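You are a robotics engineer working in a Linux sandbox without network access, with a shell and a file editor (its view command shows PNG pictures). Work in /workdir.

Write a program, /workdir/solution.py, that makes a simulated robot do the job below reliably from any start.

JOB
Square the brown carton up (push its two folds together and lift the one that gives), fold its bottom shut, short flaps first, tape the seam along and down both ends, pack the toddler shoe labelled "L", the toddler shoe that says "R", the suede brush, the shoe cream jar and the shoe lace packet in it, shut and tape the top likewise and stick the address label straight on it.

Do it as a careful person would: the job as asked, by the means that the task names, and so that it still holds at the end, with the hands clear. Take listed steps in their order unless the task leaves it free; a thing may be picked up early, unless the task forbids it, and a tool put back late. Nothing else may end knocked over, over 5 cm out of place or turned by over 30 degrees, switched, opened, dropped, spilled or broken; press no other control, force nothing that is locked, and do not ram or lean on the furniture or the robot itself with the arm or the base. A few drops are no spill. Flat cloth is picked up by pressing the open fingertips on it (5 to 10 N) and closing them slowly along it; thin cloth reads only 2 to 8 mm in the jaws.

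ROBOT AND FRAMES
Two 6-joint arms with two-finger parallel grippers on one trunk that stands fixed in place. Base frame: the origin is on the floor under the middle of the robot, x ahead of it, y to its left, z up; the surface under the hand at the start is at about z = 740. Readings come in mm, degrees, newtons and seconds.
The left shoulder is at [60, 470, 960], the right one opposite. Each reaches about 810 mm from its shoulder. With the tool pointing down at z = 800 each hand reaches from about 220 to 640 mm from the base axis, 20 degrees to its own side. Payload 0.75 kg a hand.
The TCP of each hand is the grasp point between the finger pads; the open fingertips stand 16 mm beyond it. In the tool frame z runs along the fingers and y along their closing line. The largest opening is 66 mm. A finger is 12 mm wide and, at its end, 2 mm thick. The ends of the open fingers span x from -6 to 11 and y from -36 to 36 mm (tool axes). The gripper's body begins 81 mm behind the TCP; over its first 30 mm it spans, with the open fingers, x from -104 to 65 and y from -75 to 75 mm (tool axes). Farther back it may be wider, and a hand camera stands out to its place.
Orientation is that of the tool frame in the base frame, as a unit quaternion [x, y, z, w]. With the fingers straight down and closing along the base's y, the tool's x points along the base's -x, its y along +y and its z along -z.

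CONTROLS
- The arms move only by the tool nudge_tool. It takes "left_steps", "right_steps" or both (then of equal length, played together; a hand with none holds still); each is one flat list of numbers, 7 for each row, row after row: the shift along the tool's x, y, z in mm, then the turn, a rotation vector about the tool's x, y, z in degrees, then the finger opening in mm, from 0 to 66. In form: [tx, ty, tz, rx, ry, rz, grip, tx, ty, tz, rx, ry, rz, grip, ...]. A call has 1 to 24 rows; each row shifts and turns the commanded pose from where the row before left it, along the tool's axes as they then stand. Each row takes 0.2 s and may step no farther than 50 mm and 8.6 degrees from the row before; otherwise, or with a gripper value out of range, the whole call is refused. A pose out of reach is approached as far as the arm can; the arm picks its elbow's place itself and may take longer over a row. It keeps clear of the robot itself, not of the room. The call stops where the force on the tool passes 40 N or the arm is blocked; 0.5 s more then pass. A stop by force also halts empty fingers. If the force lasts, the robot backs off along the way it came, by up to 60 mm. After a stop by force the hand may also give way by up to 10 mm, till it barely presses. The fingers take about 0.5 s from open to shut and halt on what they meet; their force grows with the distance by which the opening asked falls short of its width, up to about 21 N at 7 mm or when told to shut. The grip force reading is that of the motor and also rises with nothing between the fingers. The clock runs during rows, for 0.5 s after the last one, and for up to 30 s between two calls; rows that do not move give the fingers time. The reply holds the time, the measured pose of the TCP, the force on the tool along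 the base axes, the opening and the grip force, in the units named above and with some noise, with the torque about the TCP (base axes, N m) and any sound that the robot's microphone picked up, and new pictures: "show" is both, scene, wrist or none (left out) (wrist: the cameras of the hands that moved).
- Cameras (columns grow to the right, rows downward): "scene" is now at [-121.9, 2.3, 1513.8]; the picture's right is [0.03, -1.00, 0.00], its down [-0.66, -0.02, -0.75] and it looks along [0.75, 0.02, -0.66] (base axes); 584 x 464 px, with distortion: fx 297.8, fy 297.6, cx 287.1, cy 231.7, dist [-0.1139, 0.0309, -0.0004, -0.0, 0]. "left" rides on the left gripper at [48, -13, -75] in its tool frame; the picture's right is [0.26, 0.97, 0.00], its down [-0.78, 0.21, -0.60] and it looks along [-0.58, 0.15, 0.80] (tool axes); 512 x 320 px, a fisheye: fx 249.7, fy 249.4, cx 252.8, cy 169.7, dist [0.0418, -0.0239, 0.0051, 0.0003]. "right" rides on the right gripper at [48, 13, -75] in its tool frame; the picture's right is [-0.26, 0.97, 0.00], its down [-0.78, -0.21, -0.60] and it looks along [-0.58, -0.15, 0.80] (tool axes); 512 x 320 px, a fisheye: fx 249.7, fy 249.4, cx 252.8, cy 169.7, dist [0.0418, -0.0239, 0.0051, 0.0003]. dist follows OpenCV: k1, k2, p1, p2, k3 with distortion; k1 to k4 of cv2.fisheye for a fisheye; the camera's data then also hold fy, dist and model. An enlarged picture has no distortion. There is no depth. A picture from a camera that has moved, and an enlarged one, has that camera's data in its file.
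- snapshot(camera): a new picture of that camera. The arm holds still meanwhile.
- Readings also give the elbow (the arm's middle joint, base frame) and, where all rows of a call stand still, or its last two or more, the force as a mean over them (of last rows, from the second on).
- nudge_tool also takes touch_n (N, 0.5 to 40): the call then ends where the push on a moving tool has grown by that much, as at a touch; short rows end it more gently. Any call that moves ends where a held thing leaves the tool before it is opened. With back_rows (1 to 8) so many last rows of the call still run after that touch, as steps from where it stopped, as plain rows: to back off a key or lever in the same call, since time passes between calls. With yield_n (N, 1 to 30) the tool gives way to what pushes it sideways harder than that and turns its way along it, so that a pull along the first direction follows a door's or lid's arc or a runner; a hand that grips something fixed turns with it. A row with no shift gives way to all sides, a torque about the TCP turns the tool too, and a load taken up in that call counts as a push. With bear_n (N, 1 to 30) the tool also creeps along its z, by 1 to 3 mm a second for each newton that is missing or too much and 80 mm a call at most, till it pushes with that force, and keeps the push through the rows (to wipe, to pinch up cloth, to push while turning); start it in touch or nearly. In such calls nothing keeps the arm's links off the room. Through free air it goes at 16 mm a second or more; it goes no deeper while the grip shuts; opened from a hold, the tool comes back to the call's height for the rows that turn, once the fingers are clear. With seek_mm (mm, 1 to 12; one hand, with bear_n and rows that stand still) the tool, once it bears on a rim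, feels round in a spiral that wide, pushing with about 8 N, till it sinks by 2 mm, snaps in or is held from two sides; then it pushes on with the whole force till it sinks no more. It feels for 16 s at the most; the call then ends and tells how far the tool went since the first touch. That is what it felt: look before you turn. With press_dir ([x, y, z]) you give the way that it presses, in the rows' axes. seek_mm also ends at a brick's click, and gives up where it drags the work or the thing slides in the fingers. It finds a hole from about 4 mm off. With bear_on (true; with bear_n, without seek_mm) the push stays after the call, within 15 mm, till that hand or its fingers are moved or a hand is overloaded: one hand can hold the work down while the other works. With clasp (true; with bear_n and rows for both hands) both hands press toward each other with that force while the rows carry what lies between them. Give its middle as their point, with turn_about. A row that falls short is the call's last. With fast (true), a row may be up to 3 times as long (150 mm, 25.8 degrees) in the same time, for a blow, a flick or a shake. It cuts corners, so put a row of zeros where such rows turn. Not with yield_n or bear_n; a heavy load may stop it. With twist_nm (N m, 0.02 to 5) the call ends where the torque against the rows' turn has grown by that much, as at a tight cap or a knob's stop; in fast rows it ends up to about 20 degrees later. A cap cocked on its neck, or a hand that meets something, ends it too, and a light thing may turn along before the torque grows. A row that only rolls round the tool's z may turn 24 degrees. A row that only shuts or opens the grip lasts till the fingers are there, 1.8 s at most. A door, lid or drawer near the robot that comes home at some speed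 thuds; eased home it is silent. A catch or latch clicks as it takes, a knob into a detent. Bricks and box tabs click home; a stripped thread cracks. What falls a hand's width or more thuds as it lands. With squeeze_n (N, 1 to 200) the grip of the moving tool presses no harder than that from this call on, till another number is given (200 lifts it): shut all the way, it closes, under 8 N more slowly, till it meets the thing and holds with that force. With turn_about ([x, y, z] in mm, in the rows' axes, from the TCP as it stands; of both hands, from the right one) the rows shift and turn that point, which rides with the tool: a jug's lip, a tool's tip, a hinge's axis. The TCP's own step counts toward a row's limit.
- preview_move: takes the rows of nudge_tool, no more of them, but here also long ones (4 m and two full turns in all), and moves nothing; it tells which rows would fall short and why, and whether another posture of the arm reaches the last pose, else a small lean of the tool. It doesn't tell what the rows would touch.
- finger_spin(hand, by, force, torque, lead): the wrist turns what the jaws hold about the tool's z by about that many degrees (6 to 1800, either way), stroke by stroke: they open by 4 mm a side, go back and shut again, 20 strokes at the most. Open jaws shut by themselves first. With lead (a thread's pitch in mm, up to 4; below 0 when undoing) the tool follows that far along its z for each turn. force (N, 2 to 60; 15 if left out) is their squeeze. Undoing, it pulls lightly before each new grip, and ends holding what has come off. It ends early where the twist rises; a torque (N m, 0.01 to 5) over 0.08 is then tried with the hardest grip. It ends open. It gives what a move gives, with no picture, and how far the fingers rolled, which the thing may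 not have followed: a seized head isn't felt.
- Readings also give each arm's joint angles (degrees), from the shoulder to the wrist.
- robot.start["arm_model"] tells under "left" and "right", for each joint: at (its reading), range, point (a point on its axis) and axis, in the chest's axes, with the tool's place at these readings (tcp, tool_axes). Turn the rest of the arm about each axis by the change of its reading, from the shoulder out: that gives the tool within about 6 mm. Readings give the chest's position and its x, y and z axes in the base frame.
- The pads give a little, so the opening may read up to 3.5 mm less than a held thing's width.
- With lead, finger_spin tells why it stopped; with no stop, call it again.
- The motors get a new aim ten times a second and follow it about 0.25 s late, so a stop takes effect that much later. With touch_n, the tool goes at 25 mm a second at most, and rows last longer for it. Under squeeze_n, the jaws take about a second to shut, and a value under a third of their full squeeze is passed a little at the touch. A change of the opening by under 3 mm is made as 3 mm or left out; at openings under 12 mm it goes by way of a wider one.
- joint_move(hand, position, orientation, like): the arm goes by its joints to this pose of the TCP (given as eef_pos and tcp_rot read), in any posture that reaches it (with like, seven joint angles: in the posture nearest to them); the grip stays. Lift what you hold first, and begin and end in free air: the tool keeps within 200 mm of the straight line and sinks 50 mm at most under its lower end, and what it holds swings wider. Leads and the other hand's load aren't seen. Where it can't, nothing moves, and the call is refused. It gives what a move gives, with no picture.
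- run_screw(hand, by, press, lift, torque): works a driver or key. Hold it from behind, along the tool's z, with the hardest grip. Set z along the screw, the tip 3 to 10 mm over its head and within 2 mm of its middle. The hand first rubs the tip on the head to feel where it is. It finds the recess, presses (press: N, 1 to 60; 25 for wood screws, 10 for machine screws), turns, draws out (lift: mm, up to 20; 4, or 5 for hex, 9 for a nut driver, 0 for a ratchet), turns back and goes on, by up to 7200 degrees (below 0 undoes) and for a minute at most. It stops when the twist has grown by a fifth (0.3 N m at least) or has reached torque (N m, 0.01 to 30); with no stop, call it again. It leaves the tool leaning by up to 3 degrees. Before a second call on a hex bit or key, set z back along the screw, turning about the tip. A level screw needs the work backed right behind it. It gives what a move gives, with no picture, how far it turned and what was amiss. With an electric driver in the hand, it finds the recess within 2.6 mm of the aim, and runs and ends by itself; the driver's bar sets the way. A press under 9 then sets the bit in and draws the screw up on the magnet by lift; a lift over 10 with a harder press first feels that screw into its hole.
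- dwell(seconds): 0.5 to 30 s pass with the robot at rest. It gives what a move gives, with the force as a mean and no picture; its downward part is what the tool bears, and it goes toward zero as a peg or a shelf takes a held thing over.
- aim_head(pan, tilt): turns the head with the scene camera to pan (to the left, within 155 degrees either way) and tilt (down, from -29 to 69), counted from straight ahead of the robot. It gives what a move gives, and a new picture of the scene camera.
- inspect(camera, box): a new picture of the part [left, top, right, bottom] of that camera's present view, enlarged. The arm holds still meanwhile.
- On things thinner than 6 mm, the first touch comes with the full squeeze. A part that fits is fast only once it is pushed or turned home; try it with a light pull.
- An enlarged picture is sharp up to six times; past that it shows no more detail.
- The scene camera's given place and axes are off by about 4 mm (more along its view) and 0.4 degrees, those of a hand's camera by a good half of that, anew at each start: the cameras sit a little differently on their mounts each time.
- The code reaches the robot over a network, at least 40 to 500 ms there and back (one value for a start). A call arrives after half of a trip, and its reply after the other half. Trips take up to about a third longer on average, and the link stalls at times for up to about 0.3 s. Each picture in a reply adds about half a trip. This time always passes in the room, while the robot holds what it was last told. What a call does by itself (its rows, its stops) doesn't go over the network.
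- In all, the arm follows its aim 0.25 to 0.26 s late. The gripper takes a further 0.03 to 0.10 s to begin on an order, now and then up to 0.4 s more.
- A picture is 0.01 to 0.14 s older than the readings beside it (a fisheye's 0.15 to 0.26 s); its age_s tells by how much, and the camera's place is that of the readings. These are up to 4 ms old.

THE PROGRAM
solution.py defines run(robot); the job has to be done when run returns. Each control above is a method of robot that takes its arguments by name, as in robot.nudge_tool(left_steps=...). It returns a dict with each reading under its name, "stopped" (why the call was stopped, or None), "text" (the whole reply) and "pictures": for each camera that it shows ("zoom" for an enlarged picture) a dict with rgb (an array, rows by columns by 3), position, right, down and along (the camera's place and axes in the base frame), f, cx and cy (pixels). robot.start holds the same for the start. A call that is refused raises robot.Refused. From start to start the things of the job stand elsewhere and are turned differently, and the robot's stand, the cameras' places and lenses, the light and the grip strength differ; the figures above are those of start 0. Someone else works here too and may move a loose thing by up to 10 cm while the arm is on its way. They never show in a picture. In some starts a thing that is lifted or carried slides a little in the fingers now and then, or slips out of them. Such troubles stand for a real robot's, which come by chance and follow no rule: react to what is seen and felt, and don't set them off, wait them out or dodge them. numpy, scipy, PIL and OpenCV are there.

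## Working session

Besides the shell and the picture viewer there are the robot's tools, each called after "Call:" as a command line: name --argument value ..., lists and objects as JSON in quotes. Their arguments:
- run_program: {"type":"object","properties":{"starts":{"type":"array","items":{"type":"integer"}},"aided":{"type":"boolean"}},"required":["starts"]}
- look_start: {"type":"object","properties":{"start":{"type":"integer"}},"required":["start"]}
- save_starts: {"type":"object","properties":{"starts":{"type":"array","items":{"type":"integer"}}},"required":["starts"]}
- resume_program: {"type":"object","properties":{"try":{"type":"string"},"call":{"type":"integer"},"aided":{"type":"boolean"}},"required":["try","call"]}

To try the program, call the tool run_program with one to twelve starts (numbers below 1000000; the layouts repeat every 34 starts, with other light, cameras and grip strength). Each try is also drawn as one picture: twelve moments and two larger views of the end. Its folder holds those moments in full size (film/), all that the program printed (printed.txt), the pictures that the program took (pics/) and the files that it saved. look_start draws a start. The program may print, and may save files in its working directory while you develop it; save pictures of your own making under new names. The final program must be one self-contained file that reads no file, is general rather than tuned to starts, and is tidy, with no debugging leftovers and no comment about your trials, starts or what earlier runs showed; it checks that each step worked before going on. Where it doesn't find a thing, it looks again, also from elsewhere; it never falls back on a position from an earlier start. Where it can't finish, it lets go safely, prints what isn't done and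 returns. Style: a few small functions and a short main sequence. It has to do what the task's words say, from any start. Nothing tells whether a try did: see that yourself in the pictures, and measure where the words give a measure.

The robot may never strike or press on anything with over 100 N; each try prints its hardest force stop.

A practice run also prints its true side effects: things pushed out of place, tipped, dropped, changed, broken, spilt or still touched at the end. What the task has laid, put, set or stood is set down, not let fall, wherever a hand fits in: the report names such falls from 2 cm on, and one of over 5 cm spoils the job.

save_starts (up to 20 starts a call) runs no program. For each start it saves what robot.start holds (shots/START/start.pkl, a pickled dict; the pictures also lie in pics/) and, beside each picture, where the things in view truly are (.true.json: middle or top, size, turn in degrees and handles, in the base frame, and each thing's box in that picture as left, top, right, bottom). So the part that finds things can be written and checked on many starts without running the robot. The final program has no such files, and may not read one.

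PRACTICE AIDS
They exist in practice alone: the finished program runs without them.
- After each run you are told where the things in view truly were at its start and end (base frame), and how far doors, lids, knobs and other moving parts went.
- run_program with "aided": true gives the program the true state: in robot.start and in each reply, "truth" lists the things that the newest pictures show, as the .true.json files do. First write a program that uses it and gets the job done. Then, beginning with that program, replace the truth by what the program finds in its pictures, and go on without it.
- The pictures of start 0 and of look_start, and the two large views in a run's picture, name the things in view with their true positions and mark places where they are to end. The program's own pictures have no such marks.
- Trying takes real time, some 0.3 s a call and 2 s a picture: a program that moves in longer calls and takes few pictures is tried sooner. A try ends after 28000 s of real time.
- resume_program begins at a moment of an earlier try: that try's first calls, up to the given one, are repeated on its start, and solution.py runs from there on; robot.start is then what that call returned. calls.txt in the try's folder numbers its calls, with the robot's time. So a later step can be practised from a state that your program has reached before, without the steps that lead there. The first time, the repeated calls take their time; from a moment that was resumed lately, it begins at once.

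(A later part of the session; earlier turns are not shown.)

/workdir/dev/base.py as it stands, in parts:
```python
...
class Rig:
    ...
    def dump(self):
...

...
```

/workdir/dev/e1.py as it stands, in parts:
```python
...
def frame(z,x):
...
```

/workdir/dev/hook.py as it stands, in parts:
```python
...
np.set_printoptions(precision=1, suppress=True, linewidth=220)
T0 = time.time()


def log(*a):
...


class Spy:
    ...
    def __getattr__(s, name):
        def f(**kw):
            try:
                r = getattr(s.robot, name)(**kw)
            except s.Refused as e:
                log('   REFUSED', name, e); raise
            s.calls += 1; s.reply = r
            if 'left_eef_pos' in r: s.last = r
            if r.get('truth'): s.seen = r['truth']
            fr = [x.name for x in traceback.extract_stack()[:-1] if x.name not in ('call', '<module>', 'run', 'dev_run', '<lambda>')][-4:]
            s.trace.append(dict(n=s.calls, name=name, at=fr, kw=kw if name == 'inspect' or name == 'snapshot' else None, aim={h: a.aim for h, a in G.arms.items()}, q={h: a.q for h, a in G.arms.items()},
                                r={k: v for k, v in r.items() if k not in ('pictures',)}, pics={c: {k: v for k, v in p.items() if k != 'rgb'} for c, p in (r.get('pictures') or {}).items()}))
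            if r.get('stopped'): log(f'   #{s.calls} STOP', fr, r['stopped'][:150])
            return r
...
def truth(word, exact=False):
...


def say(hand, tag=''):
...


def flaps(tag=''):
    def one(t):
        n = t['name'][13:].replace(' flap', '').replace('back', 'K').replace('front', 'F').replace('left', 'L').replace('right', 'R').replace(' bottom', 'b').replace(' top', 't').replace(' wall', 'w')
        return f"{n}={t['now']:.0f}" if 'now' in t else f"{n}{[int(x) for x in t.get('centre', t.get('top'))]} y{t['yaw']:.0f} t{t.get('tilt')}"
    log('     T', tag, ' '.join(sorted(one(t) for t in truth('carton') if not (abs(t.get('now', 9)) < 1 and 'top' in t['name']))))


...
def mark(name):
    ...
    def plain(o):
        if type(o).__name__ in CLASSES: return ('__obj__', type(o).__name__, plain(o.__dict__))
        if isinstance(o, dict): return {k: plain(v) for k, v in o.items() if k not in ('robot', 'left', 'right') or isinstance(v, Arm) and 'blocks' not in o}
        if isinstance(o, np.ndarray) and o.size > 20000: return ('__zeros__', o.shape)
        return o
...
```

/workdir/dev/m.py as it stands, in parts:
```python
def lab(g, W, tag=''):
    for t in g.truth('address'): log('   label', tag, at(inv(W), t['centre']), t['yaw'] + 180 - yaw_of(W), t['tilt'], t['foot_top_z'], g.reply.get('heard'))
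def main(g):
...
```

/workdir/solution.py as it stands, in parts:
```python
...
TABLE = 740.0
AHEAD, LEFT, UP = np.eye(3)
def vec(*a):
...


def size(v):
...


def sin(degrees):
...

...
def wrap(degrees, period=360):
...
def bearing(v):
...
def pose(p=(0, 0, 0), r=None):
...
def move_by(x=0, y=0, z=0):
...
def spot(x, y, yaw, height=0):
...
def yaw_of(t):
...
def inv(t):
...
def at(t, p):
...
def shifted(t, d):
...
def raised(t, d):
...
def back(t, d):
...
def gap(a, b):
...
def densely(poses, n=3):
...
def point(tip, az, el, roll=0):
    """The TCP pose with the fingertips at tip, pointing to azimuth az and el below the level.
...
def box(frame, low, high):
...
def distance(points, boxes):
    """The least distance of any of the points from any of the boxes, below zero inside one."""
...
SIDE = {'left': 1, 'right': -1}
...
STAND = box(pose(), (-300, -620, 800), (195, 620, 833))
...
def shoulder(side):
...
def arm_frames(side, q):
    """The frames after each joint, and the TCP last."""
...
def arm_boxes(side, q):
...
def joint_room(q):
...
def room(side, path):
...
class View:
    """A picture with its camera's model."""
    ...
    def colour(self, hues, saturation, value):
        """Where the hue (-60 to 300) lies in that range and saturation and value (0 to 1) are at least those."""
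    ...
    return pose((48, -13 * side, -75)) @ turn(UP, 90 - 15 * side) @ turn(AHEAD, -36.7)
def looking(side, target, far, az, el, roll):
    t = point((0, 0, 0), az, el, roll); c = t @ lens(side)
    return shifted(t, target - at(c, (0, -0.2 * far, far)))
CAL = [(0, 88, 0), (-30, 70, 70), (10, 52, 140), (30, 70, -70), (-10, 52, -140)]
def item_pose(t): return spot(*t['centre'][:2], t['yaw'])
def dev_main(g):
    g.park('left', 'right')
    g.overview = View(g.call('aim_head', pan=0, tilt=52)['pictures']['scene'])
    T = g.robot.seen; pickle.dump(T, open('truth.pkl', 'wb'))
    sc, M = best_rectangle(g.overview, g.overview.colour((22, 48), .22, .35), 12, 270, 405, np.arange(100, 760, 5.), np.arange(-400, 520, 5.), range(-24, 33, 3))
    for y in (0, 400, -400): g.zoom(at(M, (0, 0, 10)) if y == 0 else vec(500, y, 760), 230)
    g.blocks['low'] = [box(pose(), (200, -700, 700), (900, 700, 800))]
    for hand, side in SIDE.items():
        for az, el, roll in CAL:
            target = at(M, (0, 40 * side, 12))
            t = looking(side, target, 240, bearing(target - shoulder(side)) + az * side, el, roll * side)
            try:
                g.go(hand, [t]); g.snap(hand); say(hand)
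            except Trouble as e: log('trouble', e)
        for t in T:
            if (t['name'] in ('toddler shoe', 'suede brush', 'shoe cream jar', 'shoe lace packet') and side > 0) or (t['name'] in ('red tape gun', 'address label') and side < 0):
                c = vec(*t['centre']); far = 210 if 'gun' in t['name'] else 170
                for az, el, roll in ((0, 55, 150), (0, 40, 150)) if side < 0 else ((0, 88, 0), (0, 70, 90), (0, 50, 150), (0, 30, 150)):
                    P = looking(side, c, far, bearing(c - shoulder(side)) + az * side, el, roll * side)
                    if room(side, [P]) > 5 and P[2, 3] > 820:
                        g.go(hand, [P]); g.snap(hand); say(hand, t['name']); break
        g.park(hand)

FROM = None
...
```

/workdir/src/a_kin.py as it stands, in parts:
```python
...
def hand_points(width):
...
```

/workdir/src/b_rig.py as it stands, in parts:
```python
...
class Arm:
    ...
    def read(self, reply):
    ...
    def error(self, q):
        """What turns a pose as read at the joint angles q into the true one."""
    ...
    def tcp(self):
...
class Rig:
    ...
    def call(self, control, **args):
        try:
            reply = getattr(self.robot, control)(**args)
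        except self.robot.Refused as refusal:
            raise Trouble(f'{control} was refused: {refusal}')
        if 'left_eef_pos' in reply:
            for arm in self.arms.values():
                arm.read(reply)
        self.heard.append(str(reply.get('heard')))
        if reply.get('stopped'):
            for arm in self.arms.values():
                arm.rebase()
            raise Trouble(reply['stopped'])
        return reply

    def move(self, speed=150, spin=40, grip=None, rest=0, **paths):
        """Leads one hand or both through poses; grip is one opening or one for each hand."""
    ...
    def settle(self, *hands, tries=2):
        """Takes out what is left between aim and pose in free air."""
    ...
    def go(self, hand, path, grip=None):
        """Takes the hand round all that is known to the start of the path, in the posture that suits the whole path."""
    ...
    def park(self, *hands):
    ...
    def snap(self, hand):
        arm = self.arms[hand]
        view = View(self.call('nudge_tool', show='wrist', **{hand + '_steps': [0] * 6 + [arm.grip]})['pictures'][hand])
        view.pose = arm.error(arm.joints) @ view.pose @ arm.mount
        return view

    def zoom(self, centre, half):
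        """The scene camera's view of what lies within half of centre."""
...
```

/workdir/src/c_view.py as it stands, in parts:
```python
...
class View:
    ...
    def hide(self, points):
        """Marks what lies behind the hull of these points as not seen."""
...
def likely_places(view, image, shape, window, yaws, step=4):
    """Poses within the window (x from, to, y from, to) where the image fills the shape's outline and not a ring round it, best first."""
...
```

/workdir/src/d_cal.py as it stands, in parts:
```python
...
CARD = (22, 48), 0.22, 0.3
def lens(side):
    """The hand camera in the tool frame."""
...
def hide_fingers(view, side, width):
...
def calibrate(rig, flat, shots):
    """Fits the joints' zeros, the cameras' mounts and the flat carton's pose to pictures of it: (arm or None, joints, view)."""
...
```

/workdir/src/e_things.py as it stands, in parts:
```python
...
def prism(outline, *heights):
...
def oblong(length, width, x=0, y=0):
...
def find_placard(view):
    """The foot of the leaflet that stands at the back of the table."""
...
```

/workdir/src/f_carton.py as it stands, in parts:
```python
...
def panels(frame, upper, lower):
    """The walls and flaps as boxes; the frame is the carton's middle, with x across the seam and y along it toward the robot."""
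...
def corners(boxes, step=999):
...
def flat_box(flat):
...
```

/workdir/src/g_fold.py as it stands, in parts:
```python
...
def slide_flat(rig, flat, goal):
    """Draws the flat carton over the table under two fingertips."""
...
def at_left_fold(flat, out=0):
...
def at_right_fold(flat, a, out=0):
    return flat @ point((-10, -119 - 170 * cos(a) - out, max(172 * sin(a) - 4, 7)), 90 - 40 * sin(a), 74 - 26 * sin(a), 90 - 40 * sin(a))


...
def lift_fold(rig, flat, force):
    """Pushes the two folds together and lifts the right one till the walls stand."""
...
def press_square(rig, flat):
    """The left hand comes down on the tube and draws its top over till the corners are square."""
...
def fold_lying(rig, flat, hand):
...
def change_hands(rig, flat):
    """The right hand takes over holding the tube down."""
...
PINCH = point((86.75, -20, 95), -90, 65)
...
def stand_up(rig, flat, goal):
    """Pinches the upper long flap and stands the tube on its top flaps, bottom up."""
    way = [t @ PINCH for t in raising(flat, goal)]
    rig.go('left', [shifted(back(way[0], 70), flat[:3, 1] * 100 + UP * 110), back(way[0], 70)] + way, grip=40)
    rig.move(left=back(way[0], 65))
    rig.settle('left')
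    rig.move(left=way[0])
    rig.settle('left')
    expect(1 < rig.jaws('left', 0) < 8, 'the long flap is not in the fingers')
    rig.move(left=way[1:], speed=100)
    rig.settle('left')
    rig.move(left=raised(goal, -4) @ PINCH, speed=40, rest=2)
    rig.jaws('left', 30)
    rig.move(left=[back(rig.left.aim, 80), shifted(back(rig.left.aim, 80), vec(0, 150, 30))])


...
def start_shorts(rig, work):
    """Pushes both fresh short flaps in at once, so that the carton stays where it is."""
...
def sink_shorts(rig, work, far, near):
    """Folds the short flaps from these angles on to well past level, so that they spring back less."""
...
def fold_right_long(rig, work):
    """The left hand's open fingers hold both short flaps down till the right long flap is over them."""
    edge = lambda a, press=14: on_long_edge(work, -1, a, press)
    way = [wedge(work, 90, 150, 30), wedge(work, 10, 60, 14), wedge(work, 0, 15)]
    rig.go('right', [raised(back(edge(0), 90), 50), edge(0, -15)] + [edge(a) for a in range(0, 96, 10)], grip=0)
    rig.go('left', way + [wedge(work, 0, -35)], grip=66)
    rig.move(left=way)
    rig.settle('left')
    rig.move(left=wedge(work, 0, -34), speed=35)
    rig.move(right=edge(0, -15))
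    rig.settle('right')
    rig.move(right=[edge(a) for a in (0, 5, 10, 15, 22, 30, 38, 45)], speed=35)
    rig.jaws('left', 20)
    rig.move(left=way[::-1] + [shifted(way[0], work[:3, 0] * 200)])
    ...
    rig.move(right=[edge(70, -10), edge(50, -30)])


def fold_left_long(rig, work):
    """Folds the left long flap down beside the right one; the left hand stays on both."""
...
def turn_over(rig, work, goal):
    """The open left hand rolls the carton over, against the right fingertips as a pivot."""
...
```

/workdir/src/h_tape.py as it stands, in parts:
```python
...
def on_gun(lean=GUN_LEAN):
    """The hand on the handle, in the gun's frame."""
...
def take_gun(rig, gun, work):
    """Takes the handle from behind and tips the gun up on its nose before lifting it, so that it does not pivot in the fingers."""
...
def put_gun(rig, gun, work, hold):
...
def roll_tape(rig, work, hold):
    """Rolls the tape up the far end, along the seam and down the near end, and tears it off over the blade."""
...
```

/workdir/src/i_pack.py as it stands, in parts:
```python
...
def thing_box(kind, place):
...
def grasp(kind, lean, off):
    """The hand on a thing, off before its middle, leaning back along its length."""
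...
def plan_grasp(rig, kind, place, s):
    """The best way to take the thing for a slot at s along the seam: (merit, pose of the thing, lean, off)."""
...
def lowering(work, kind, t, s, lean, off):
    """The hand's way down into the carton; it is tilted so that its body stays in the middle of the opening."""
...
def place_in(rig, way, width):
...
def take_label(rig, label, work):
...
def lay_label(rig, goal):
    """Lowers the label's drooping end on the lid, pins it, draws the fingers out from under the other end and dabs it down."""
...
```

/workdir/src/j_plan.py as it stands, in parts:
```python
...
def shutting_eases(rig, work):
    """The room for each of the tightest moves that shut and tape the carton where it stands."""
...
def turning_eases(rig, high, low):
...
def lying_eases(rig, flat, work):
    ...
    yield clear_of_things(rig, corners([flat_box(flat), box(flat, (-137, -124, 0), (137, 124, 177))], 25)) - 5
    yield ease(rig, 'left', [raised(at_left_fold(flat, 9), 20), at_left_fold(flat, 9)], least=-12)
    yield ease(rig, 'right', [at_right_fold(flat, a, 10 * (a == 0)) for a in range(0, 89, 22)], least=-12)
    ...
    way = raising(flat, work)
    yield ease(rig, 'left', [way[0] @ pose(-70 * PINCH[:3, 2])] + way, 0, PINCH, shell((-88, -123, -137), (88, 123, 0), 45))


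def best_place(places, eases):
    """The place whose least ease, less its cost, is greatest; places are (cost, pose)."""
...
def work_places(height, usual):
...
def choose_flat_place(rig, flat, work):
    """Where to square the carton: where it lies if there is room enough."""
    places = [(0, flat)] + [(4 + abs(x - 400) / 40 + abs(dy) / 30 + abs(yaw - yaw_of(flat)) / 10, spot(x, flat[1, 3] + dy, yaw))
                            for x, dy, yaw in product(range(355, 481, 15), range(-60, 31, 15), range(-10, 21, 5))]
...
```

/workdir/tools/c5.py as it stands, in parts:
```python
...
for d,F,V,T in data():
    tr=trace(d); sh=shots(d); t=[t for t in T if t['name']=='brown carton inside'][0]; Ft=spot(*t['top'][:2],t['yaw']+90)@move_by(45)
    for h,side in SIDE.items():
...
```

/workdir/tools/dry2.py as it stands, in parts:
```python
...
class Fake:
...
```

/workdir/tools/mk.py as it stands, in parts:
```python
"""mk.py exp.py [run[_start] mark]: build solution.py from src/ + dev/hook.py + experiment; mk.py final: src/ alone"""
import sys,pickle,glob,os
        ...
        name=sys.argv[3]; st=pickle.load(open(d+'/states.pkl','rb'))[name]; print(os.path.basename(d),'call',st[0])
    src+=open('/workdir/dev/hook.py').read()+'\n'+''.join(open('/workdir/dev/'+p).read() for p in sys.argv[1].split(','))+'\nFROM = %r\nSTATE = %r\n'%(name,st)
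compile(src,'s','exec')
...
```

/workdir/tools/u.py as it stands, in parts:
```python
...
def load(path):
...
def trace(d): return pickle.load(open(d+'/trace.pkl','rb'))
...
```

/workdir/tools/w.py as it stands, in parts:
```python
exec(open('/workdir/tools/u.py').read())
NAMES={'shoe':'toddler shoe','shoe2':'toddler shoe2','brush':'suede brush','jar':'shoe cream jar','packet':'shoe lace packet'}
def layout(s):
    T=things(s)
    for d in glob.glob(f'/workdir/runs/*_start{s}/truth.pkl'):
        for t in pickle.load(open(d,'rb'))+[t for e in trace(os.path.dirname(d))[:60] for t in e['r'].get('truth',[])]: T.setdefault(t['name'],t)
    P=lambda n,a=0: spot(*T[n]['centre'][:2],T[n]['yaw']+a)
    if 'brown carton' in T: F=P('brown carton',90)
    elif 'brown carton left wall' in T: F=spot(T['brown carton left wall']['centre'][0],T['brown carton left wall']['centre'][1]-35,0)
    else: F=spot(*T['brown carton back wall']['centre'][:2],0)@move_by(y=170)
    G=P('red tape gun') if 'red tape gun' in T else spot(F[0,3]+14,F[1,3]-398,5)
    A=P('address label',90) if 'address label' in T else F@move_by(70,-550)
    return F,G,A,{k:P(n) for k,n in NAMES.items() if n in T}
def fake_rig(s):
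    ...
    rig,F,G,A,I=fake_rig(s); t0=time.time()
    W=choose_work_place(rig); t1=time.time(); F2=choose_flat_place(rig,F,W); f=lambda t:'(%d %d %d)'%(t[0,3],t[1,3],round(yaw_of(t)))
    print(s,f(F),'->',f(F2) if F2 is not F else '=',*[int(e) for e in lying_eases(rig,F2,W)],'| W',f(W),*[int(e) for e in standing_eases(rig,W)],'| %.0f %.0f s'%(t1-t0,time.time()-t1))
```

```bash
cd /workdir && python3 - <<'EOF'
p='src/g_fold.py'; s=open(p).read()
s=s.replace("74 - 26 * sin(a)","74 - 19 * sin(a)")
s=s.replace("""    rig.go('left', [shifted(back(way[0], 70), flat[:3, 1] * 100 + UP * 110), back(way[0], 70)] + way, grip=40)
    rig.move(left=back(way[0], 65))
""","""    before = raised(back(way[0], 58), 5)
    rig.go('left', [shifted(back(before, 12), flat[:3, 1] * 100 + UP * 110), before] + way, grip=40)
    rig.move(left=before)
""")
open(p,'w').write(s)
p='src/j_plan.py'; s=open(p).read()
s=s.replace("[way[0] @ pose(-70 * PINCH[:3, 2])] + way","way")
s=s.replace("at_left_fold(flat, 9)], least=-12)","at_left_fold(flat, 9)], least=-16)")
open(p,'w').write(s)
p='src/d_cal.py'; s=open(p).read()
s+='''

def looking(side, target, far, az, el, roll):
    """A hand pose from which its camera sees the target, that far off, above the fingers."""
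    hand = point((0, 0, 0), bearing(target - shoulder(side)) + az * side, el, roll * side)
    return shifted(hand, target - at(hand @ lens(side), (0, -0.2 * far, far)))


def find_flat(rig):
    outline = [prism(oblong(272, 405, 0, -85), 12)]
    score, flat = likely_places(rig.overview, rig.overview.colour(*CARD), outline, (220, 620, -120, 330), range(-27, 37, 3), 5)[0]
    expect(score > 0.4, 'the flat carton is not to be seen')
    return flat


def survey_flat(rig, flat):
    """Looks at the flat carton with all three cameras, from wrist postures that differ widely."""
    shots = [(None, None, rig.zoom(at(flat, (0, -85, 10)), 240))]
    for hand, side in SIDE.items():
        for az, el, roll in ((0, 88, 0), (-30, 70, 70), (10, 52, 140), (30, 70, -70), (-10, 52, -140)):
            poses = (looking(side, at(flat, (0, y * side - 85, 12)), 240, az, el - lower, roll) for y in (40, 90, 140) for lower in (0, 12, 24))
            for t in list(filter(lambda t: room(side, [t]) > 8 and t[2, 3] > 855, poses))[:1]:
                rig.go(hand, [t])
                shots.append((rig.arms[hand], rig.arms[hand].joints, rig.snap(hand)))
        rig.park(hand)
    return calibrate(rig, flat, shots)
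'''
open(p,'w').write(s)
p='src/b_rig.py'; s=open(p).read()
s=s.replace('''        view.pose = arm.error(arm.joints) @ view.pose @ arm.mount
''','''        view.pose = arm.error(arm.joints) @ view.pose @ arm.mount
        hide_fingers(view, arm.side, arm.width)
''')
open(p,'w').write(s)
p='dev/hook.py'; s=open(p).read()
s=s.replace('''        def f(**kw):
            try:''','''        def f(**kw):
            if SHOW and name == 'nudge_tool' and 'show' not in kw: kw['show'] = 'scene'
            try:''').replace("T0 = time.time()","T0 = time.time()\nSHOW = False")
open(p,'w').write(s)
EOF
cat > dev/t.py <<'EOF'
# ---- truth stand-ins
NAMES = {'toddler shoe': 'shoe', 'suede brush': 'brush', 'shoe cream jar': 'jar', 'shoe lace packet': 'packet'}
def ipose(t, a=0, h=0): return spot(*t['centre'][:2], t['yaw'] + a, h)
def one(name):
    t = truth(name, True)
    return t[0] if t else None
def true_things(g):
    g.call('aim_head', pan=0, tilt=52)
    goods = [(NAMES[t['name']], ipose(t)) for t in g.robot.seen if t['name'] in NAMES and t['foot_top_z'][0] < 742.5]
    g.blocks['goods'] = [thing_box(*x) for x in goods]; g.goods = goods
    if one('red tape gun') and one('red tape gun')['centre'][2] < 772:
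        g.gun = ipose(one('red tape gun'), 0, 29); g.blocks['gun'] = [box(g.gun, (-153, -27, -29), (-20, -3, 18)), box(g.gun, (-20, -63, -29), (153, 63, 26))]
    if one('address label'):
        g.label = ipose(one('address label'), 90, 75); g.blocks['feeder'] = [box(g.label, (-57, -45, -75), (90, 45, 3))]
def zoom_carton(g, frame, tag, half=210):
    g.zoom(frame[:3, 3], half); g.robot.trace[-1]['tag'] = tag; g.robot.trace[-1]['guess'] = frame; g.robot.trace[-1]['rig'] = (g.head_mount, {h: (a.zero, a.shift, a.mount, a.joints, a.width) for h, a in g.arms.items()})
    if not one('brown carton') and not one('brown carton inside'): g.call('aim_head', pan=0, tilt=52)
    flaps_log(tag)
def true_flat(g, guess, tag, h=80):
    zoom_carton(g, raised(guess, h), tag, 250)
    t = one('brown carton')
    if t: return ipose(t, 90)
    t = one('brown carton inside')
    return spot(*t['top'][:2], t['yaw'] + 90) @ move_by(45) if t else guess
def true_work(g, guess, tag):
    zoom_carton(g, guess, tag)
    t = one('brown carton') or one('brown carton inside')
    if not t: return guess
    yaw = yaw_of(guess) + wrap(t['yaw'] + 90 - yaw_of(guess), 180); h = guess[2, 3] - TABLE
    return spot(*t['centre'][:2], yaw, h) @ move_by(86.7) if t['name'] == 'brown carton' else spot(*t['top'][:2], yaw, h)
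def fp(t): return '(%d %d %d)' % (t[0, 3], t[1, 3], round(yaw_of(t)))
def note(g, frame, upper, lower): g.blocks['carton'] = panels(frame, upper, lower)
def survey(g):
    g.blocks['unknown'] = [box(pose(), (200, -700, 700), (900, 700, 815)), box(pose(), (620, -450, 700), (900, 450, 1040))]
    g.park('left', 'right')
    g.overview = View(g.call('aim_head', pan=0, tilt=52)['pictures']['scene'])
    pickle.dump(g.robot.seen, open('truth.pkl', 'wb'))
    g.flat = survey_flat(g, find_flat(g)); r = abs(g.debug[1]); del g.debug
    t = true_flat(g, g.flat, 'flat', 0); log('flat', fp(g.flat), fp(t), 'res %.2f %d' % (np.median(r), len(r)))
    g.zoom(vec(540, 330, 760), 300); g.zoom(vec(480, -370, 780), 280)
    true_things(g); del g.blocks['unknown']
    v = g.overview; v.hide(corners([flat_box(g.flat)])); B = find_placard(v); v.hidden[:] = 0
    g.blocks['placard'] = [box(B, (0, -215, 0), (140, 215, 300))]; g.blocks['carton'] = [flat_box(g.flat)]
    g.high = best_place(work_places(ON_FLAPS, (375, 5)), lambda w: shutting_eases(g, w))
    g.goal = choose_flat_place(g, g.flat, g.high); log('placard', fp(B), 'high', fp(g.high), 'flat goal', fp(g.goal))
def st_slide(g):
    if g.goal is not g.flat and gap(g.goal, g.flat) > 0:
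        slide_flat(g, g.flat, g.goal); g.flat = true_flat(g, g.goal, 'flat', 0); log('slid', fp(g.flat), fp(g.goal)); g.blocks['carton'] = [flat_box(g.flat)]
def st_square(g):
    global SHOW
    SHOW = True; lift_fold(g, g.flat, FORCE); SHOW = False
    g.flat = true_flat(g, g.flat, 'lifted'); press_square(g, g.flat); g.flat = true_flat(g, g.flat, 'held'); say('left')
    note(g, g.flat @ LYING, flaps(), flaps())
def st_shorts(g):
    fold_lying(g, g.flat, 'right'); g.flat = true_flat(g, g.flat, 'right short'); note(g, g.flat @ LYING, flaps(far=50), flaps())
    change_hands(g, g.flat); say('right'); fold_lying(g, g.flat, 'left')
    g.move(right=[raised(g.right.aim, 60), shifted(g.right.aim, UP * 100 - g.flat[:3, 1] * 160)])
    g.flat = true_flat(g, g.flat, 'both shorts'); note(g, g.flat @ LYING, flaps(far=50, near=50), flaps())
def st_stand(g):
    stand_up(g, g.flat, g.high); g.high = true_work(g, g.high, 'stood'); note(g, g.high, flaps(far=50, near=50), flaps())
def shut(g, name, lower, far, near):
    W = getattr(g, name)
    sink_shorts(g, W, far, near); W = true_work(g, W, 'sunk'); note(g, W, flaps(far=70, near=70), lower)
    fold_right_long(g, W); W = true_work(g, W, 'right long'); note(g, W, flaps(50, 85, 0, 85), lower)
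    fold_left_long(g, W); W = true_work(g, W, 'shut'); note(g, W, SHUT, lower); say('left'); setattr(g, name, W)
def st_bottom(g): shut(g, 'high', flaps(), 36, 36)
def taping(g, W):
    true_things(g); home = g.gun; del g.blocks['gun']
    take_gun(g, home, W); hold = on_gun()
    def rel():
        g.zoom(at(g.right.tcp @ inv(hold), (40, 0, 0)), 170); g.robot.trace[-1]['tag'] = 'gun'
        t = one('red tape gun')
        if not t: return vec(0, 0, 0)
        I = inv(g.right.tcp @ inv(hold)); c, h = at(I, t['centre']), at(I, t['handles'][0])
        nose = c + 1.5 * (c - h + (-94, -17, 0)); log('   gun', g.right.width, c, nose); return nose
    hold = on_gun(GUN_LEAN + rel()[2] / 3.3)
    log('   heard', roll_tape(g, W, hold)); rel()
    put_gun(g, home, W, hold); g.park('right'); true_things(g); log('   gun back', fp(home), fp(g.gun))
    return true_work(g, W, 'taped')
def st_tape1(g): g.high = taping(g, g.high); note(g, g.high, SHUT, flaps())
def st_flip(g):
    goal = best_place(work_places(UPRIGHT, g.high[:2, 3]), lambda w: turning_eases(g, g.high, w))
    turn_over(g, g.high, goal); g.low = true_work(g, goal, 'flipped'); log('flip', fp(goal), fp(g.low)); note(g, g.low, flaps(), SHUT); g.park('right')
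def st_pack(g):
    slots = list(SLOTS)
    for _ in range(12):
        if not slots: break
        g.park('left'); g.zoom(vec(540, 330, 760), 300); true_things(g); g.low = true_work(g, g.low, 'packing'); note(g, g.low, flaps(), SHUT)
        options = []
        for kind, place in g.goods:
            slot = next((s for s in slots if s[0] == kind), None)
            if not slot or gap(place, g.low) < 110: continue
            g.blocks['goods'] = [thing_box(*x) for x in g.goods if x[1] is not place]
            options.append((plan_grasp(g, kind, place, slot[2]), slot, place))
        (merit, turned_place, lean, off), slot, place = max(options, key=lambda o: (min(o[0][0], 4), -SLOTS.index(o[1])))
        kind = slot[0]; log('  ', kind, fp(place), 'merit %.0f' % merit, lean, [(o[1][0], int(o[0][0])) for o in options])
        g.blocks['goods'] = [thing_box(*x) for x in g.goods if x[1] is not place]
        if merit < 0:
            (merit, *_), slot, place = min(options, key=lambda o: size(o[2][:2, 3] - shoulder(1)[:2])); log('   rake', slot[0], fp(place))
            rake(g, slot[0], place); continue
        hand = turned_place @ grasp(kind, lean, off)
        g.go('left', densely([raised(hand, 70), hand]), grip=66); g.move(left=raised(hand, 55)); g.settle('left'); g.snap('left'); g.robot.trace[-1]['tag'] = kind
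        width = pick(g, kind, hand); g.left.cargo = at(inv(grasp(kind, lean, off)), corners([thing_box(kind, pose())], 40))
        way = lowering(g.low, kind, *slot[1:], lean, off); place_in(g, way, width); g.left.cargo = np.zeros((0, 3)); slots.remove(slot)
        e = [e for e in g.robot.trace[-4:-1]][-2]; raw = e['r']['left_eef_pos']; log('   width', width, 'z off', raw[2] - arm_frames(1, e['q']['left'])[-1][2, 3])
    g.park('left'); g.low = true_work(g, g.low, 'packed'); g.call('aim_head', pan=0, tilt=52)
    log('   in box', [(NAMES[t['name']], at(inv(g.low), t['centre']).round(), t['tilt']) for t in g.robot.seen if t['name'] in NAMES]); g.blocks['goods'] = []
def st_top(g):
    start_shorts(g, g.low); shut(g, 'low', SHUT, 64, 19)
def st_tape2(g): g.low = taping(g, g.low); note(g, g.low, SHUT, SHUT)
def st_label(g):
    true_things(g); take_label(g, g.label, g.low); g.zoom(g.right.tcp[:3, 3], 120); lay_label(g, g.low @ ON_LID); g.park('left', 'right'); W = true_work(g, g.low, 'labelled')
    t = one('address label'); log('   label', t and (at(inv(W), t['centre']), wrap(t['yaw'] - yaw_of(W), 90), t['tilt'], t['foot_top_z']))
STAGES = dict(survey=survey, slide=st_slide, square=st_square, shorts=st_shorts, stand=st_stand, bottom=st_bottom, tape1=st_tape1, flip=st_flip, pack=st_pack, top=st_top, tape2=st_tape2, label=st_label)
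def dev_main(g):
    names = list(STAGES)
    for name in names[names.index(FROM) + 1 if FROM else 0:names.index(UNTIL) + 1]:
        STAGES[name](g); mark(name)
FORCE = 16
EOF
sed -i 's/^def flaps(tag/def flaps_log(tag/' dev/hook.py
echo "UNTIL = 'label'" > dev/until.py
python3 - <<'EOF'
p='/workdir/dev/hook.py'; s=open(p).read()
s=s.replace("""        if isinstance(o, np.ndarray) and o.size > 20000""","""        if isinstance(o, list): return [plain(v) for v in o]
        if isinstance(o, np.ndarray) and o.size > 20000""")
open(p,'w').write(s)
EOF
cat > tools/dry3.py <<'EOF'
"""dry3.py starts: kinematic dry run of the staged dev program with ideal perception; reports reach, clearance and time"""
exec(open('/workdir/tools/dry2.py').read().split("if __name__")[0])
exec(open('/workdir/tools/w.py').read().split("if __name__=='__main__':\n  for s in map")[0].split('\n',1)[1])
for st in map(int,sys.argv[1:] or range(34)):
    ns={}; exec(compile(open('/workdir/solution.py').read(),'sol','exec'),ns); os.chdir(tempfile.mkdtemp())
    rig0,F,Gn,A,I=fake_rig(st); fake=Fake(pickle.load(open(f'/workdir/shots/{st}/start.pkl','rb')),[])
    goods=[[k.strip('2'),p] for k,p in I.items()]; worst={}
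    def true_things(g):
        g.goods=[tuple(x) for x in goods]; g.blocks['goods']=[thing_box(*x) for x in goods]; g.gun=raised(Gn,29); g.label=raised(A,75)
        for k in ('gun','feeder'): g.blocks[k]=rig0.blocks[k]
    def survey_flat(g,f): g.debug=(0,np.ones(3)); return F
    def rake(g,kind,place,r=ns['rake']):
        r(g,kind,place); d=place[:3,3]-shoulder(1); d[2]=0
        for x in goods:
            if x[1] is place: x[1]=shifted(place,-d/size(d)*85)
    def pick(g,kind,hand,r=ns['pick']):
        goods.remove(min(goods,key=lambda x:gap(x[1],hand))) if 0 else goods.pop(int(np.argmin([gap(x[1],hand) for x in goods]))); return r(g,kind,hand)
    ns.update(true_things=true_things,survey_flat=survey_flat,find_flat=lambda g:F,true_flat=lambda g,f,*a:f,true_work=lambda g,w,t:w,find_placard=lambda v:rig0.blocks['placard'][0][0]@move_by(-75,0,-150),
              expect=lambda *a:0,rake=rake,pick=pick,say=lambda *a:0,mark=lambda n:worst.__setitem__(n,'t%d'%fake.r['time_s']))
    import traceback
    def each():
        g=ns['G']; fr=[f.name for f in traceback.extract_stack() if f.filename=='sol']; where=[n for n in fr if n not in ('run','dev_main','move','call','f','settle','jaws','shut','taping','roll','snap') and not n.startswith('st_')][:1]
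        for h,side in SIDE.items():
            q=np.delete(fake.r[h+'_joint angles'],2); w=fake.r[h+'_gripper_width']; P=at(fake.T[h],hand_points(float(round(w)))); o='left' if side<0 else 'right'
            m={'q3':q[2]-42,'lim':joint_room(q)-3,'stand':distance(P,[STAND])-3,'arm':distance(P,arm_boxes(-side,np.delete(fake.r[o+'_joint angles'],2),fake.r[o+'_gripper_width'])[2:])-3}
            for k,v in m.items():
                key=(*where,h[0],k)
                if v<worst.get(key,0): worst[key]=v
    fake.each=each
    ns['run'](fake)
    L=open('log.txt').read().split('\n')
    print(st,*['%s:%d'%('/'.join(k),v) for k,v in worst.items() if not isinstance(v,str)],[v for v in worst.values() if isinstance(v,str)][-1],*[l[:200] for l in L if 'FAIL' in l or 'rake' in l or len(sys.argv)==2],sep='\n' if len(sys.argv)==2 else ' ',flush=True)
EOF
python3 tools/mk.py t.py,until.py && time python3 tools/dry3.py 12
```

```text
JUMP right [  31.3   22.   137.  -126.6   18.5  -29.8] [ 30.   16.7 134.1 -98.9  12.4 -59.1]
JUMP right [ 30.   16.7 134.1 -98.9  12.4 -59.1] [  28.8   14.2  131.1  -57.2   12.3 -101.9]
JUMP right [  28.8   14.2  131.1  -57.2   12.3 -101.9] [  27.8   12.4  127.9  -29.8   18.  -130.2]
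JUMP right [  28.    14.4  128.7  -29.9   17.4 -129.9] [  29.1   16.2  132.   -57.3   12.3 -101.6]
JUMP right [  29.1   16.2  132.   -57.3   12.3 -101.6] [ 30.2  18.7 134.8 -99.   12.5 -58.8]
JUMP right [ 30.2  18.7 134.8 -99.   12.5 -58.8] [  31.5   21.9  137.3 -126.7   18.7  -29.7]
JUMP right [  33.7    8.8  141.7 -103.2   16.   -52.3] [ 33.7   2.6 140.  -78.9  15.9 -77.6]
JUMP right [ 46.1 -14.8 139.7 -59.5 -15.9  51.1] [ 45.7 -19.8 137.5 -85.6 -14.   77.9]
JUMP right [  31.3   22.   137.  -126.6   18.5  -29.8] [ 30.   16.7 134.1 -98.9  12.4 -59.1]
JUMP right [ 30.   16.7 134.1 -98.9  12.4 -59.1] [  28.8   14.2  131.1  -57.2   12.3 -101.9]
JUMP right [  28.8   14.2  131.1  -57.2   12.3 -101.9] [  27.8   12.4  127.9  -29.8   18.  -130.2]
JUMP right [  28.    14.4  128.7  -29.9   17.4 -129.9] [  29.1   16.2  132.   -57.3   12.3 -101.6]
JUMP right [  29.1   16.2  132.   -57.3   12.3 -101.6] [ 30.2  18.7 134.8 -99.   12.5 -58.8]
JUMP right [ 30.2  18.7 134.8 -99.   12.5 -58.8] [  31.4   21.9  137.3 -126.7   18.7  -29.7]
JUMP right [  33.7    8.8  141.7 -103.2   16.   -52.3] [ 33.7   2.6 140.  -78.9  15.9 -77.6]
12
fold_right_long/l/q3:-2
fold_right_long/r/arm:-3
fold_right_long/l/arm:-9
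pick/l/q3:0
place_in/l/q3:0
lay_label/l/q3:-11
lay_label/r/stand:-11
t725
flat (441 100 0) (441 100 0) res 1.00 3
placard (741 15 0) high (375 -10 62) flat goal (430 100 -10)
slid (430 100 -10) (430 100 -10)
   heard ['None', 'None', 'None None', 'None None', 'None None']
   gun back (455 -298 5) (455 -298 5)
flip (375 -10 62) (375 -10 62)
   shoe (371 385 0) merit 12 9 [('shoe', 11), ('shoe', 5), ('brush', 14), ('jar', 14), ('packet', 8)]
   width 0.0 z off 0.44211750146826034
   shoe (669 396 -71) merit 6 19 [('shoe', 5), ('brush', 14), ('jar', 14), ('packet', 8)]
   width 0.0 z off 0.5967840077854589
   brush (504 267 -34) merit 14 0 [('brush', 14), ('jar', 14), ('packet', 8)]
   width 0.0 z off 0.6504930850707069
   jar (558 453 -73) merit 14 0 [('jar', 14), ('packet', 8)]
   width 0.0 z off 0.5813437484553106
   packet (606 263 -88) merit 9 -5 [('packet', 8)]
   width 0.0 z off 0.47553983609600436
   in box []
   heard ['None', 'None', 'None None', 'None None', 'None None']
   gun back (455 -298 5) (455 -298 5)
   label None

real	0m8.036s
user	0m7.996s
sys	0m0.152s
```

```bash
cd /workdir && sed -i 's/\[(4 + abs(x - 400)/[(9 + abs(x - 400)/' src/j_plan.py && echo "UNTIL = 'bottom'" > dev/until.py && python3 tools/mk.py t.py,until.py && python3 tools/dry3.py 6 27 29 | grep -v JUMP
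```

```text
6 t141 FAIL Trouble('a place is out of reach of the left arm') [('dev_main', 1504), ('st_bottom', 1452), ('shut', 1450), ('fold_right_long', 974), ('go', 407)]
27 slide_flat/l/stand:-1 fold_right_long/l/arm:-8 fold_right_long/r/arm:-3 t204
29 change_hands/r/q3:-5 r/q3:-9 t91 FAIL Trouble('a place is out of reach of the left arm') [('dev_main', 1504), ('st_stand', 1446), ('stand_up', 912), ('go', 407)]
```

Call:
run_program --starts '[12,27,6,29]' --aided true

```text
start 12: the program ran to its end; ended at 209 s after 115 calls; force stops 1, the hardest at 43 N; side effects: none; picture: runs/067_start12/film.png
truly, at the start (base frame, mm): brown carton middle [441.0, 100.0, 742.0], turned -90.0 degrees; toddler shoe middle [371.0, 385.0, 762.0], turned 0.0 degrees; brown carton inside top [396.0, 100.0, 828.0], turned -90.0 degrees; toddler shoe middle [669.0, 396.0, 762.0], turned -71.0 degrees; suede brush middle [504.0, 267.0, 754.0], turned -34.0 degrees; shoe cream jar middle [558.0, 453.0, 759.0], turned -73.0 degrees; shoe lace packet middle [606.0, 263.0, 751.0], turned -88.0 degrees; address label middle [511.0, -450.0, 815.0], turned -90.0 degrees; brown carton back bottom flap middle [347.0, -70.0, 752.0], turned to 0.0 degrees (shut 90.0, open 0.0); brown carton back wall middle [441.0, -70.0, 752.0], turned to 178.0 degrees (shut 90.0, open 0.0); brown carton front bottom flap middle [347.0, 100.0, 742.0], turned to 0.0 degrees (shut 90.0, open 0.0); brown carton back top flap middle [535.0, -70.0, 752.0], turned to 0.0 degrees (shut 90.0, open 0.0); brown carton left bottom flap middle [351.0, 135.0, 749.0], turned to 0.0 degrees (shut 90.0, open 0.0); brown carton left wall middle [441.0, 135.0, 749.0], turned to 2.0 degrees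 (shut 90.0, open 0.0); red tape gun middle [455.0, -298.0, 769.0], turned 5.0 degrees; brown carton front top flap middle [535.0, 100.0, 742.0], turned to 0.0 degrees (shut 90.0, open 0.0)
truly, at the end (base frame, mm): brown carton middle [410.0, 0.0, 876.0], turned -2.0 degrees; toddler shoe middle [371.0, 385.0, 762.0], turned 0.0 degrees; brown carton inside top [413.0, 87.0, 921.0], turned -2.0 degrees; toddler shoe middle [669.0, 396.0, 762.0], turned -71.0 degrees; suede brush middle [504.0, 270.0, 754.0], turned -32.0 degrees; shoe cream jar middle [558.0, 453.0, 759.0], turned -73.0 degrees; shoe lace packet middle [606.0, 265.0, 751.0], turned -90.0 degrees; address label middle [511.0, -450.0, 815.0], turned -90.0 degrees; brown carton left bottom flap middle [327.0, 87.0, 957.0], turned to 39.1 degrees (shut 90.0, open 0.0); brown carton front bottom flap middle [410.0, -2.0, 970.0], turned to -2.1 degrees (shut 90.0, open 0.0); brown carton left wall middle [301.0, 91.0, 876.0], turned to 84.0 degrees (shut 90.0, open 0.0); brown carton back bottom flap middle [434.0, 174.0, 970.0], turned to -2.3 degrees (shut 90.0, open 0.0); brown carton right bottom flap middle [516.0, 85.0, 956.0], turned to 40.1 degrees (shut 90.0, open 0.0); brown carton back wall middle [434.0, 172.0, 876.0], turned to 96.0 degrees (shut 90.0, open 0.0); brown carton left top flap middle [301.0, 91.0, 787.0], turned to 0.0 degrees (shut 90.0, open 0.0); brown carton front top flap middle [410.0, 0.0, 783.0], turned to -0.4 degrees (shut 90.0, open 0.0)
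truly, parts that move: brown carton back bottom flap turns from 90 (shut) to 0 (open) degrees: 0 at the start, -2.7 to 1 on the way, -2.3 at the end; brown carton back wall turns from 90 (shut) to 0 (open) degrees: 178 at the start, 86.2 to 178 on the way, 96 at the end; brown carton front bottom flap turns from 90 (shut) to 0 (open) degrees: 0 at the start, -2.6 to 0.2 on the way, -2.1 at the end; brown carton back top flap turns from 90 (shut) to 0 (open) degrees: 0 at the start, 0 to 0 on the way, -0 at the end; brown carton left bottom flap turns from 90 (shut) to 0 (open) degrees: 0 at the start, 0 to 73.5 on the way, 39.1 at the end; brown carton left wall turns from 90 (shut) to 0 (open) degrees: 2 at the start, 2 to 93.8 on the way, 84 at the end; brown carton front top flap turns from 90 (shut) to 0 (open) degrees: 0 at the start, -2.7 to 1.3 on the way, -0.4 at the end; brown carton left top flap turns from 90 (shut) to 0 (open) degrees: 0 at the start, 0 to 0 on the way, 0 at the end

start 27: the program ran to its end; ended at 140 s after 69 calls; force stops 0; side effects: none; picture: runs/067_start27/film.png
truly, at the start (base frame, mm): brown carton middle [290.0, 147.0, 742.0], turned -79.0 degrees; toddler shoe middle [334.0, 442.0, 762.0], turned 8.0 degrees; brown carton inside top [246.0, 138.0, 828.0], turned -79.0 degrees; toddler shoe middle [390.0, 352.0, 762.0], turned 10.0 degrees; suede brush middle [433.0, 541.0, 754.0], turned -50.0 degrees; shoe cream jar middle [569.0, 262.0, 759.0], turned 17.0 degrees; shoe lace packet middle [618.0, 419.0, 751.0], turned 128.0 degrees; address label middle [556.0, -433.0, 815.0], turned -81.0 degrees; brown carton back wall middle [323.0, -20.0, 752.0], turned to 178.0 degrees (shut 90.0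, open 0.0); brown carton back top flap middle [415.0, -2.0, 752.0], turned to 0.0 degrees (shut 90.0, open 0.0); brown carton back bottom flap middle [231.0, -38.0, 752.0], turned to 0.0 degrees (shut 90.0, open 0.0); brown carton front top flap middle [382.0, 165.0, 742.0], turned to 0.0 degrees (shut 90.0, open 0.0); brown carton left wall middle [283.0, 181.0, 749.0], turned to 2.0 degrees (shut 90.0, open 0.0); brown carton left top flap middle [371.0, 199.0, 749.0], turned to 0.0 degrees (shut 90.0, open 0.0); brown carton front bottom flap middle [198.0, 129.0, 742.0], turned to 0.0 degrees (shut 90.0, open 0.0); red tape gun middle [418.0, -230.0, 769.0], turned 12.0 degrees
truly, at the end (base frame, mm): brown carton middle [398.0, 226.0, 742.0], turned -87.0 degrees; toddler shoe middle [334.0, 442.0, 762.0], turned 8.0 degrees; brown carton inside top [353.0, 224.0, 828.0], turned -87.0 degrees; toddler shoe middle [391.0, 373.0, 762.0], turned 7.0 degrees; suede brush middle [433.0, 541.0, 754.0], turned -50.0 degrees; shoe cream jar middle [569.0, 262.0, 759.0], turned 17.0 degrees; shoe lace packet middle [618.0, 419.0, 751.0], turned 128.0 degrees; address label middle [556.0, -433.0, 815.0], turned -81.0 degrees; brown carton left wall middle [396.0, 269.0, 779.0], turned to 23.2 degrees (shut 90.0, open 0.0); brown carton back wall middle [405.0, 70.0, 813.0], turned to 156.8 degrees (shut 90.0, open 0.0); brown carton left bottom flap middle [306.0, 265.0, 779.0], turned to 0.0 degrees (shut 90.0, open 0.0); brown carton back bottom flap middle [312.0, 66.0, 813.0], turned to 0.0 degrees (shut 90.0, open 0.0); brown carton front bottom flap middle [304.0, 222.0, 742.0], turned to 0.3 degrees (shut 90.0, open 0.0); brown carton left top flap middle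 [486.0, 273.0, 779.0], turned to 0.0 degrees (shut 90.0, open 0.0); brown carton back top flap middle [499.0, 75.0, 813.0], turned to 0.0 degrees (shut 90.0, open 0.0); brown carton front top flap middle [492.0, 231.0, 742.0], turned to 0.3 degrees (shut 90.0, open 0.0)
truly, parts that move: brown carton back wall turns from 90 (shut) to 0 (open) degrees: 178 at the start, 95.6 to 178 on the way, 156.8 at the end; brown carton back top flap turns from 90 (shut) to 0 (open) degrees: 0 at the start, 0 to 0 on the way, 0 at the end; brown carton back bottom flap turns from 90 (shut) to 0 (open) degrees: 0 at the start, 0 to 0 on the way, 0 at the end; brown carton front top flap turns from 90 (shut) to 0 (open) degrees: 0 at the start, 0 to 0.3 on the way, 0.3 at the end; brown carton left wall turns from 90 (shut) to 0 (open) degrees: 2 at the start, 2 to 84.4 on the way, 23.2 at the end; brown carton left top flap turns from 90 (shut) to 0 (open) degrees: 0 at the start, 0 to 0 on the way, 0 at the end; brown carton front bottom flap turns from 90 (shut) to 0 (open) degrees: 0 at the start, 0 to 0.4 on the way, 0.3 at the end; brown carton left bottom flap turns from 90 (shut) to 0 (open) degrees: 0 at the start, 0 to 0 on the way, 0 at the end

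start 6: the program ran to its end; ended at 111 s after 72 calls; force stops 1, the hardest at 43 N; side effects: pc carton back is still touched; pc carton right bottom is still touched; picture: runs/067_start6/film.png
truly, at the start (base frame, mm): brown carton middle [395.0, 34.0, 742.0], turned -105.0 degrees; toddler shoe middle [336.0, 232.0, 762.0], turned -6.0 degrees; brown carton inside top [352.0, 46.0, 828.0], turned -105.0 degrees; toddler shoe middle [511.0, 263.0, 762.0], turned 8.0 degrees; suede brush middle [564.0, 72.0, 754.0], turned 70.0 degrees; shoe cream jar middle [409.0, 382.0, 759.0], turned -106.0 degrees; shoe lace packet middle [690.0, 264.0, 751.0], turned 150.0 degrees; address label middle [557.0, -560.0, 815.0], turned -104.0 degrees; brown carton back bottom flap middle [261.0, -106.0, 752.0], turned to 0.0 degrees (shut 90.0, open 0.0); brown carton left bottom flap middle [317.0, 91.0, 749.0], turned to 0.0 degrees (shut 90.0, open 0.0); brown carton left wall middle [404.0, 68.0, 749.0], turned to 2.0 degrees (shut 90.0, open 0.0); brown carton back wall middle [352.0, -130.0, 752.0], turned to 178.0 degrees (shut 90.0, open 0.0); brown carton front bottom flap middle [304.0, 58.0, 742.0], turned to 0.0 degrees (shut 90.0, open 0.0); brown carton left top flap middle [491.0, 45.0, 749.0], turned to 0.0 degrees (shut 90.0, open 0.0); brown carton back top flap middle [442.0, -154.0, 752.0], turned to 0.0 degrees (shut 90.0, open 0.0); brown carton front top flap middle [486.0, 11.0, 742.0], turned to 0.0 degrees (shut 90.0, open 0.0)
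truly, at the end (base frame, mm): brown carton middle [394.0, 36.0, 742.0], turned -93.0 degrees; toddler shoe middle [336.0, 232.0, 762.0], turned -6.0 degrees; brown carton inside top [350.0, 38.0, 828.0], turned -93.0 degrees; toddler shoe middle [511.0, 263.0, 762.0], turned 8.0 degrees; shoe cream jar middle [409.0, 382.0, 759.0], turned -106.0 degrees; shoe lace packet middle [690.0, 264.0, 751.0], turned 150.0 degrees; address label middle [557.0, -560.0, 815.0], turned -104.0 degrees; brown carton back wall middle [395.0, 53.0, 915.0], turned to 84.2 degrees (shut 90.0, open 0.0); brown carton right bottom flap middle [302.0, -58.0, 827.0], turned to 19.3 degrees (shut 90.0, open 0.0); brown carton back bottom flap middle [301.0, 58.0, 915.0], turned to 0.0 degrees (shut 90.0, open 0.0); brown carton back top flap middle [489.0, 48.0, 915.0], turned to 0.0 degrees (shut 90.0, open 0.0); brown carton right wall middle [388.0, -77.0, 828.0], turned to 95.8 degrees (shut 90.0, open 0.0); brown carton left wall middle [401.0, 166.0, 828.0], turned to 95.8 degrees (shut 90.0, open 0.0); brown carton front bottom flap middle [300.0, 41.0, 742.0], turned to 0.0 degrees (shut 90.0, open 0.0); brown carton left bottom flap middle [311.0, 171.0, 828.0], turned to 0.0 degrees (shut 90.0, open 0.0); brown carton left top flap middle [491.0, 161.0, 828.0], turned to 0.0 degrees (shut 90.0, open 0.0)
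truly, parts that move: brown carton back bottom flap turns from 90 (shut) to 0 (open) degrees: 0 at the start, 0 to 0 on the way, 0 at the end; brown carton left bottom flap turns from 90 (shut) to 0 (open) degrees: 0 at the start, 0 to 0 on the way, 0 at the end; brown carton left wall turns from 90 (shut) to 0 (open) degrees: 2 at the start, 2 to 96.6 on the way, 95.8 at the end; brown carton back wall turns from 90 (shut) to 0 (open) degrees: 178 at the start, 83.4 to 178 on the way, 84.2 at the end; brown carton front bottom flap turns from 90 (shut) to 0 (open) degrees: 0 at the start, 0 to 0.1 on the way, 0 at the end; brown carton left top flap turns from 90 (shut) to 0 (open) degrees: 0 at the start, 0 to 0 on the way, 0 at the end; brown carton back top flap turns from 90 (shut) to 0 (open) degrees: 0 at the start, 0 to 0 on the way, 0 at the end; brown carton front top flap turns from 90 (shut) to 0 (open) degrees: 0 at the start, 0 to 0 on the way, 0 at the end

start 29: the program ran to its end; ended at 81 s after 53 calls; force stops 1, the hardest at 40 N; side effects: none; picture: runs/067_start29/film.png
truly, at the start (base frame, mm): toddler shoe middle [348.0, 482.0, 762.0], turned -11.0 degrees; brown carton inside top [380.0, 196.0, 828.0], turned -85.0 degrees; toddler shoe middle [586.0, 264.0, 762.0], turned 94.0 degrees; suede brush middle [485.0, 428.0, 754.0], turned 140.0 degrees; shoe cream jar middle [406.0, 583.0, 759.0], turned 140.0 degrees; shoe lace packet middle [600.0, 451.0, 751.0], turned 154.0 degrees; address label middle [394.0, -378.0, 815.0], turned -116.0 degrees; brown carton back bottom flap middle [347.0, 23.0, 752.0], turned to 0.0 degrees (shut 90.0, open 0.0); brown carton back wall middle [440.0, 31.0, 752.0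], turned to 178.0 degrees (shut 90.0, open 0.0); brown carton front bottom flap middle [331.0, 192.0, 742.0], turned to 0.0 degrees (shut 90.0, open 0.0); brown carton left bottom flap middle [332.0, 227.0, 749.0], turned to 0.0 degrees (shut 90.0, open 0.0); brown carton back top flap middle [534.0, 40.0, 752.0], turned to 0.0 degrees (shut 90.0, open 0.0); brown carton left wall middle [421.0, 235.0, 749.0], turned to 2.0 degrees (shut 90.0, open 0.0); red tape gun middle [456.0, -154.0, 769.0], turned -1.0 degrees; brown carton left top flap middle [511.0, 244.0, 749.0], turned to 0.0 degrees (shut 90.0, open 0.0); brown carton front top flap middle [518.0, 209.0, 742.0], turned to 0.0 degrees (shut 90.0, open 0.0)
truly, at the end (base frame, mm): brown carton middle [404.0, 186.0, 742.0], turned -85.0 degrees; toddler shoe middle [348.0, 482.0, 762.0], turned -11.0 degrees; brown carton inside top [360.0, 182.0, 828.0], turned -85.0 degrees; toddler shoe middle [586.0, 264.0, 762.0], turned 94.0 degrees; suede brush middle [485.0, 428.0, 754.0], turned 140.0 degrees; shoe cream jar middle [406.0, 583.0, 759.0], turned 140.0 degrees; shoe lace packet middle [600.0, 451.0, 751.0], turned 154.0 degrees; address label middle [394.0, -378.0, 815.0], turned -116.0 degrees; red tape gun middle [462.0, -159.0, 769.0], turned 0.0 degrees; brown carton right wall middle [423.0, -18.0, 745.0], turned to 2.0 degrees (shut 90.0, open 0.0); brown carton left wall middle [401.0, 221.0, 749.0], turned to 2.0 degrees (shut 90.0, open 0.0); brown carton right bottom flap middle [333.0, -26.0, 745.0], turned to 0.0 degrees (shut 90.0, open 0.0); brown carton back wall middle [419.0, 17.0, 752.0], turned to 178.0 degrees (shut 90.0, open 0.0); brown carton left bottom flap middle [311.0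, 213.0, 749.0], turned to 0.0 degrees (shut 90.0, open 0.0); brown carton left top flap middle [491.0, 230.0, 749.0], turned to 0.0 degrees (shut 90.0, open 0.0); brown carton back bottom flap middle [326.0, 9.0, 752.0], turned to 0.0 degrees (shut 90.0, open 0.0)
truly, parts that move: brown carton back bottom flap turns from 90 (shut) to 0 (open) degrees: 0 at the start, 0 to 0 on the way, 0 at the end; brown carton back wall turns from 90 (shut) to 0 (open) degrees: 178 at the start, 178 to 178 on the way, 178 at the end; brown carton front bottom flap turns from 90 (shut) to 0 (open) degrees: 0 at the start, 0 to 0 on the way, 0 at the end; brown carton left bottom flap turns from 90 (shut) to 0 (open) degrees: 0 at the start, 0 to 0 on the way, 0 at the end; brown carton back top flap turns from 90 (shut) to 0 (open) degrees: 0 at the start, 0 to 0 on the way, 0 at the end; brown carton left wall turns from 90 (shut) to 0 (open) degrees: 2 at the start, 2 to 2 on the way, 2 at the end; brown carton left top flap turns from 90 (shut) to 0 (open) degrees: 0 at the start, 0 to 0 on the way, 0 at the end; brown carton front top flap turns from 90 (shut) to 0 (open) degrees: 0 at the start, 0 to 0 on the way, 0 at the end
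```

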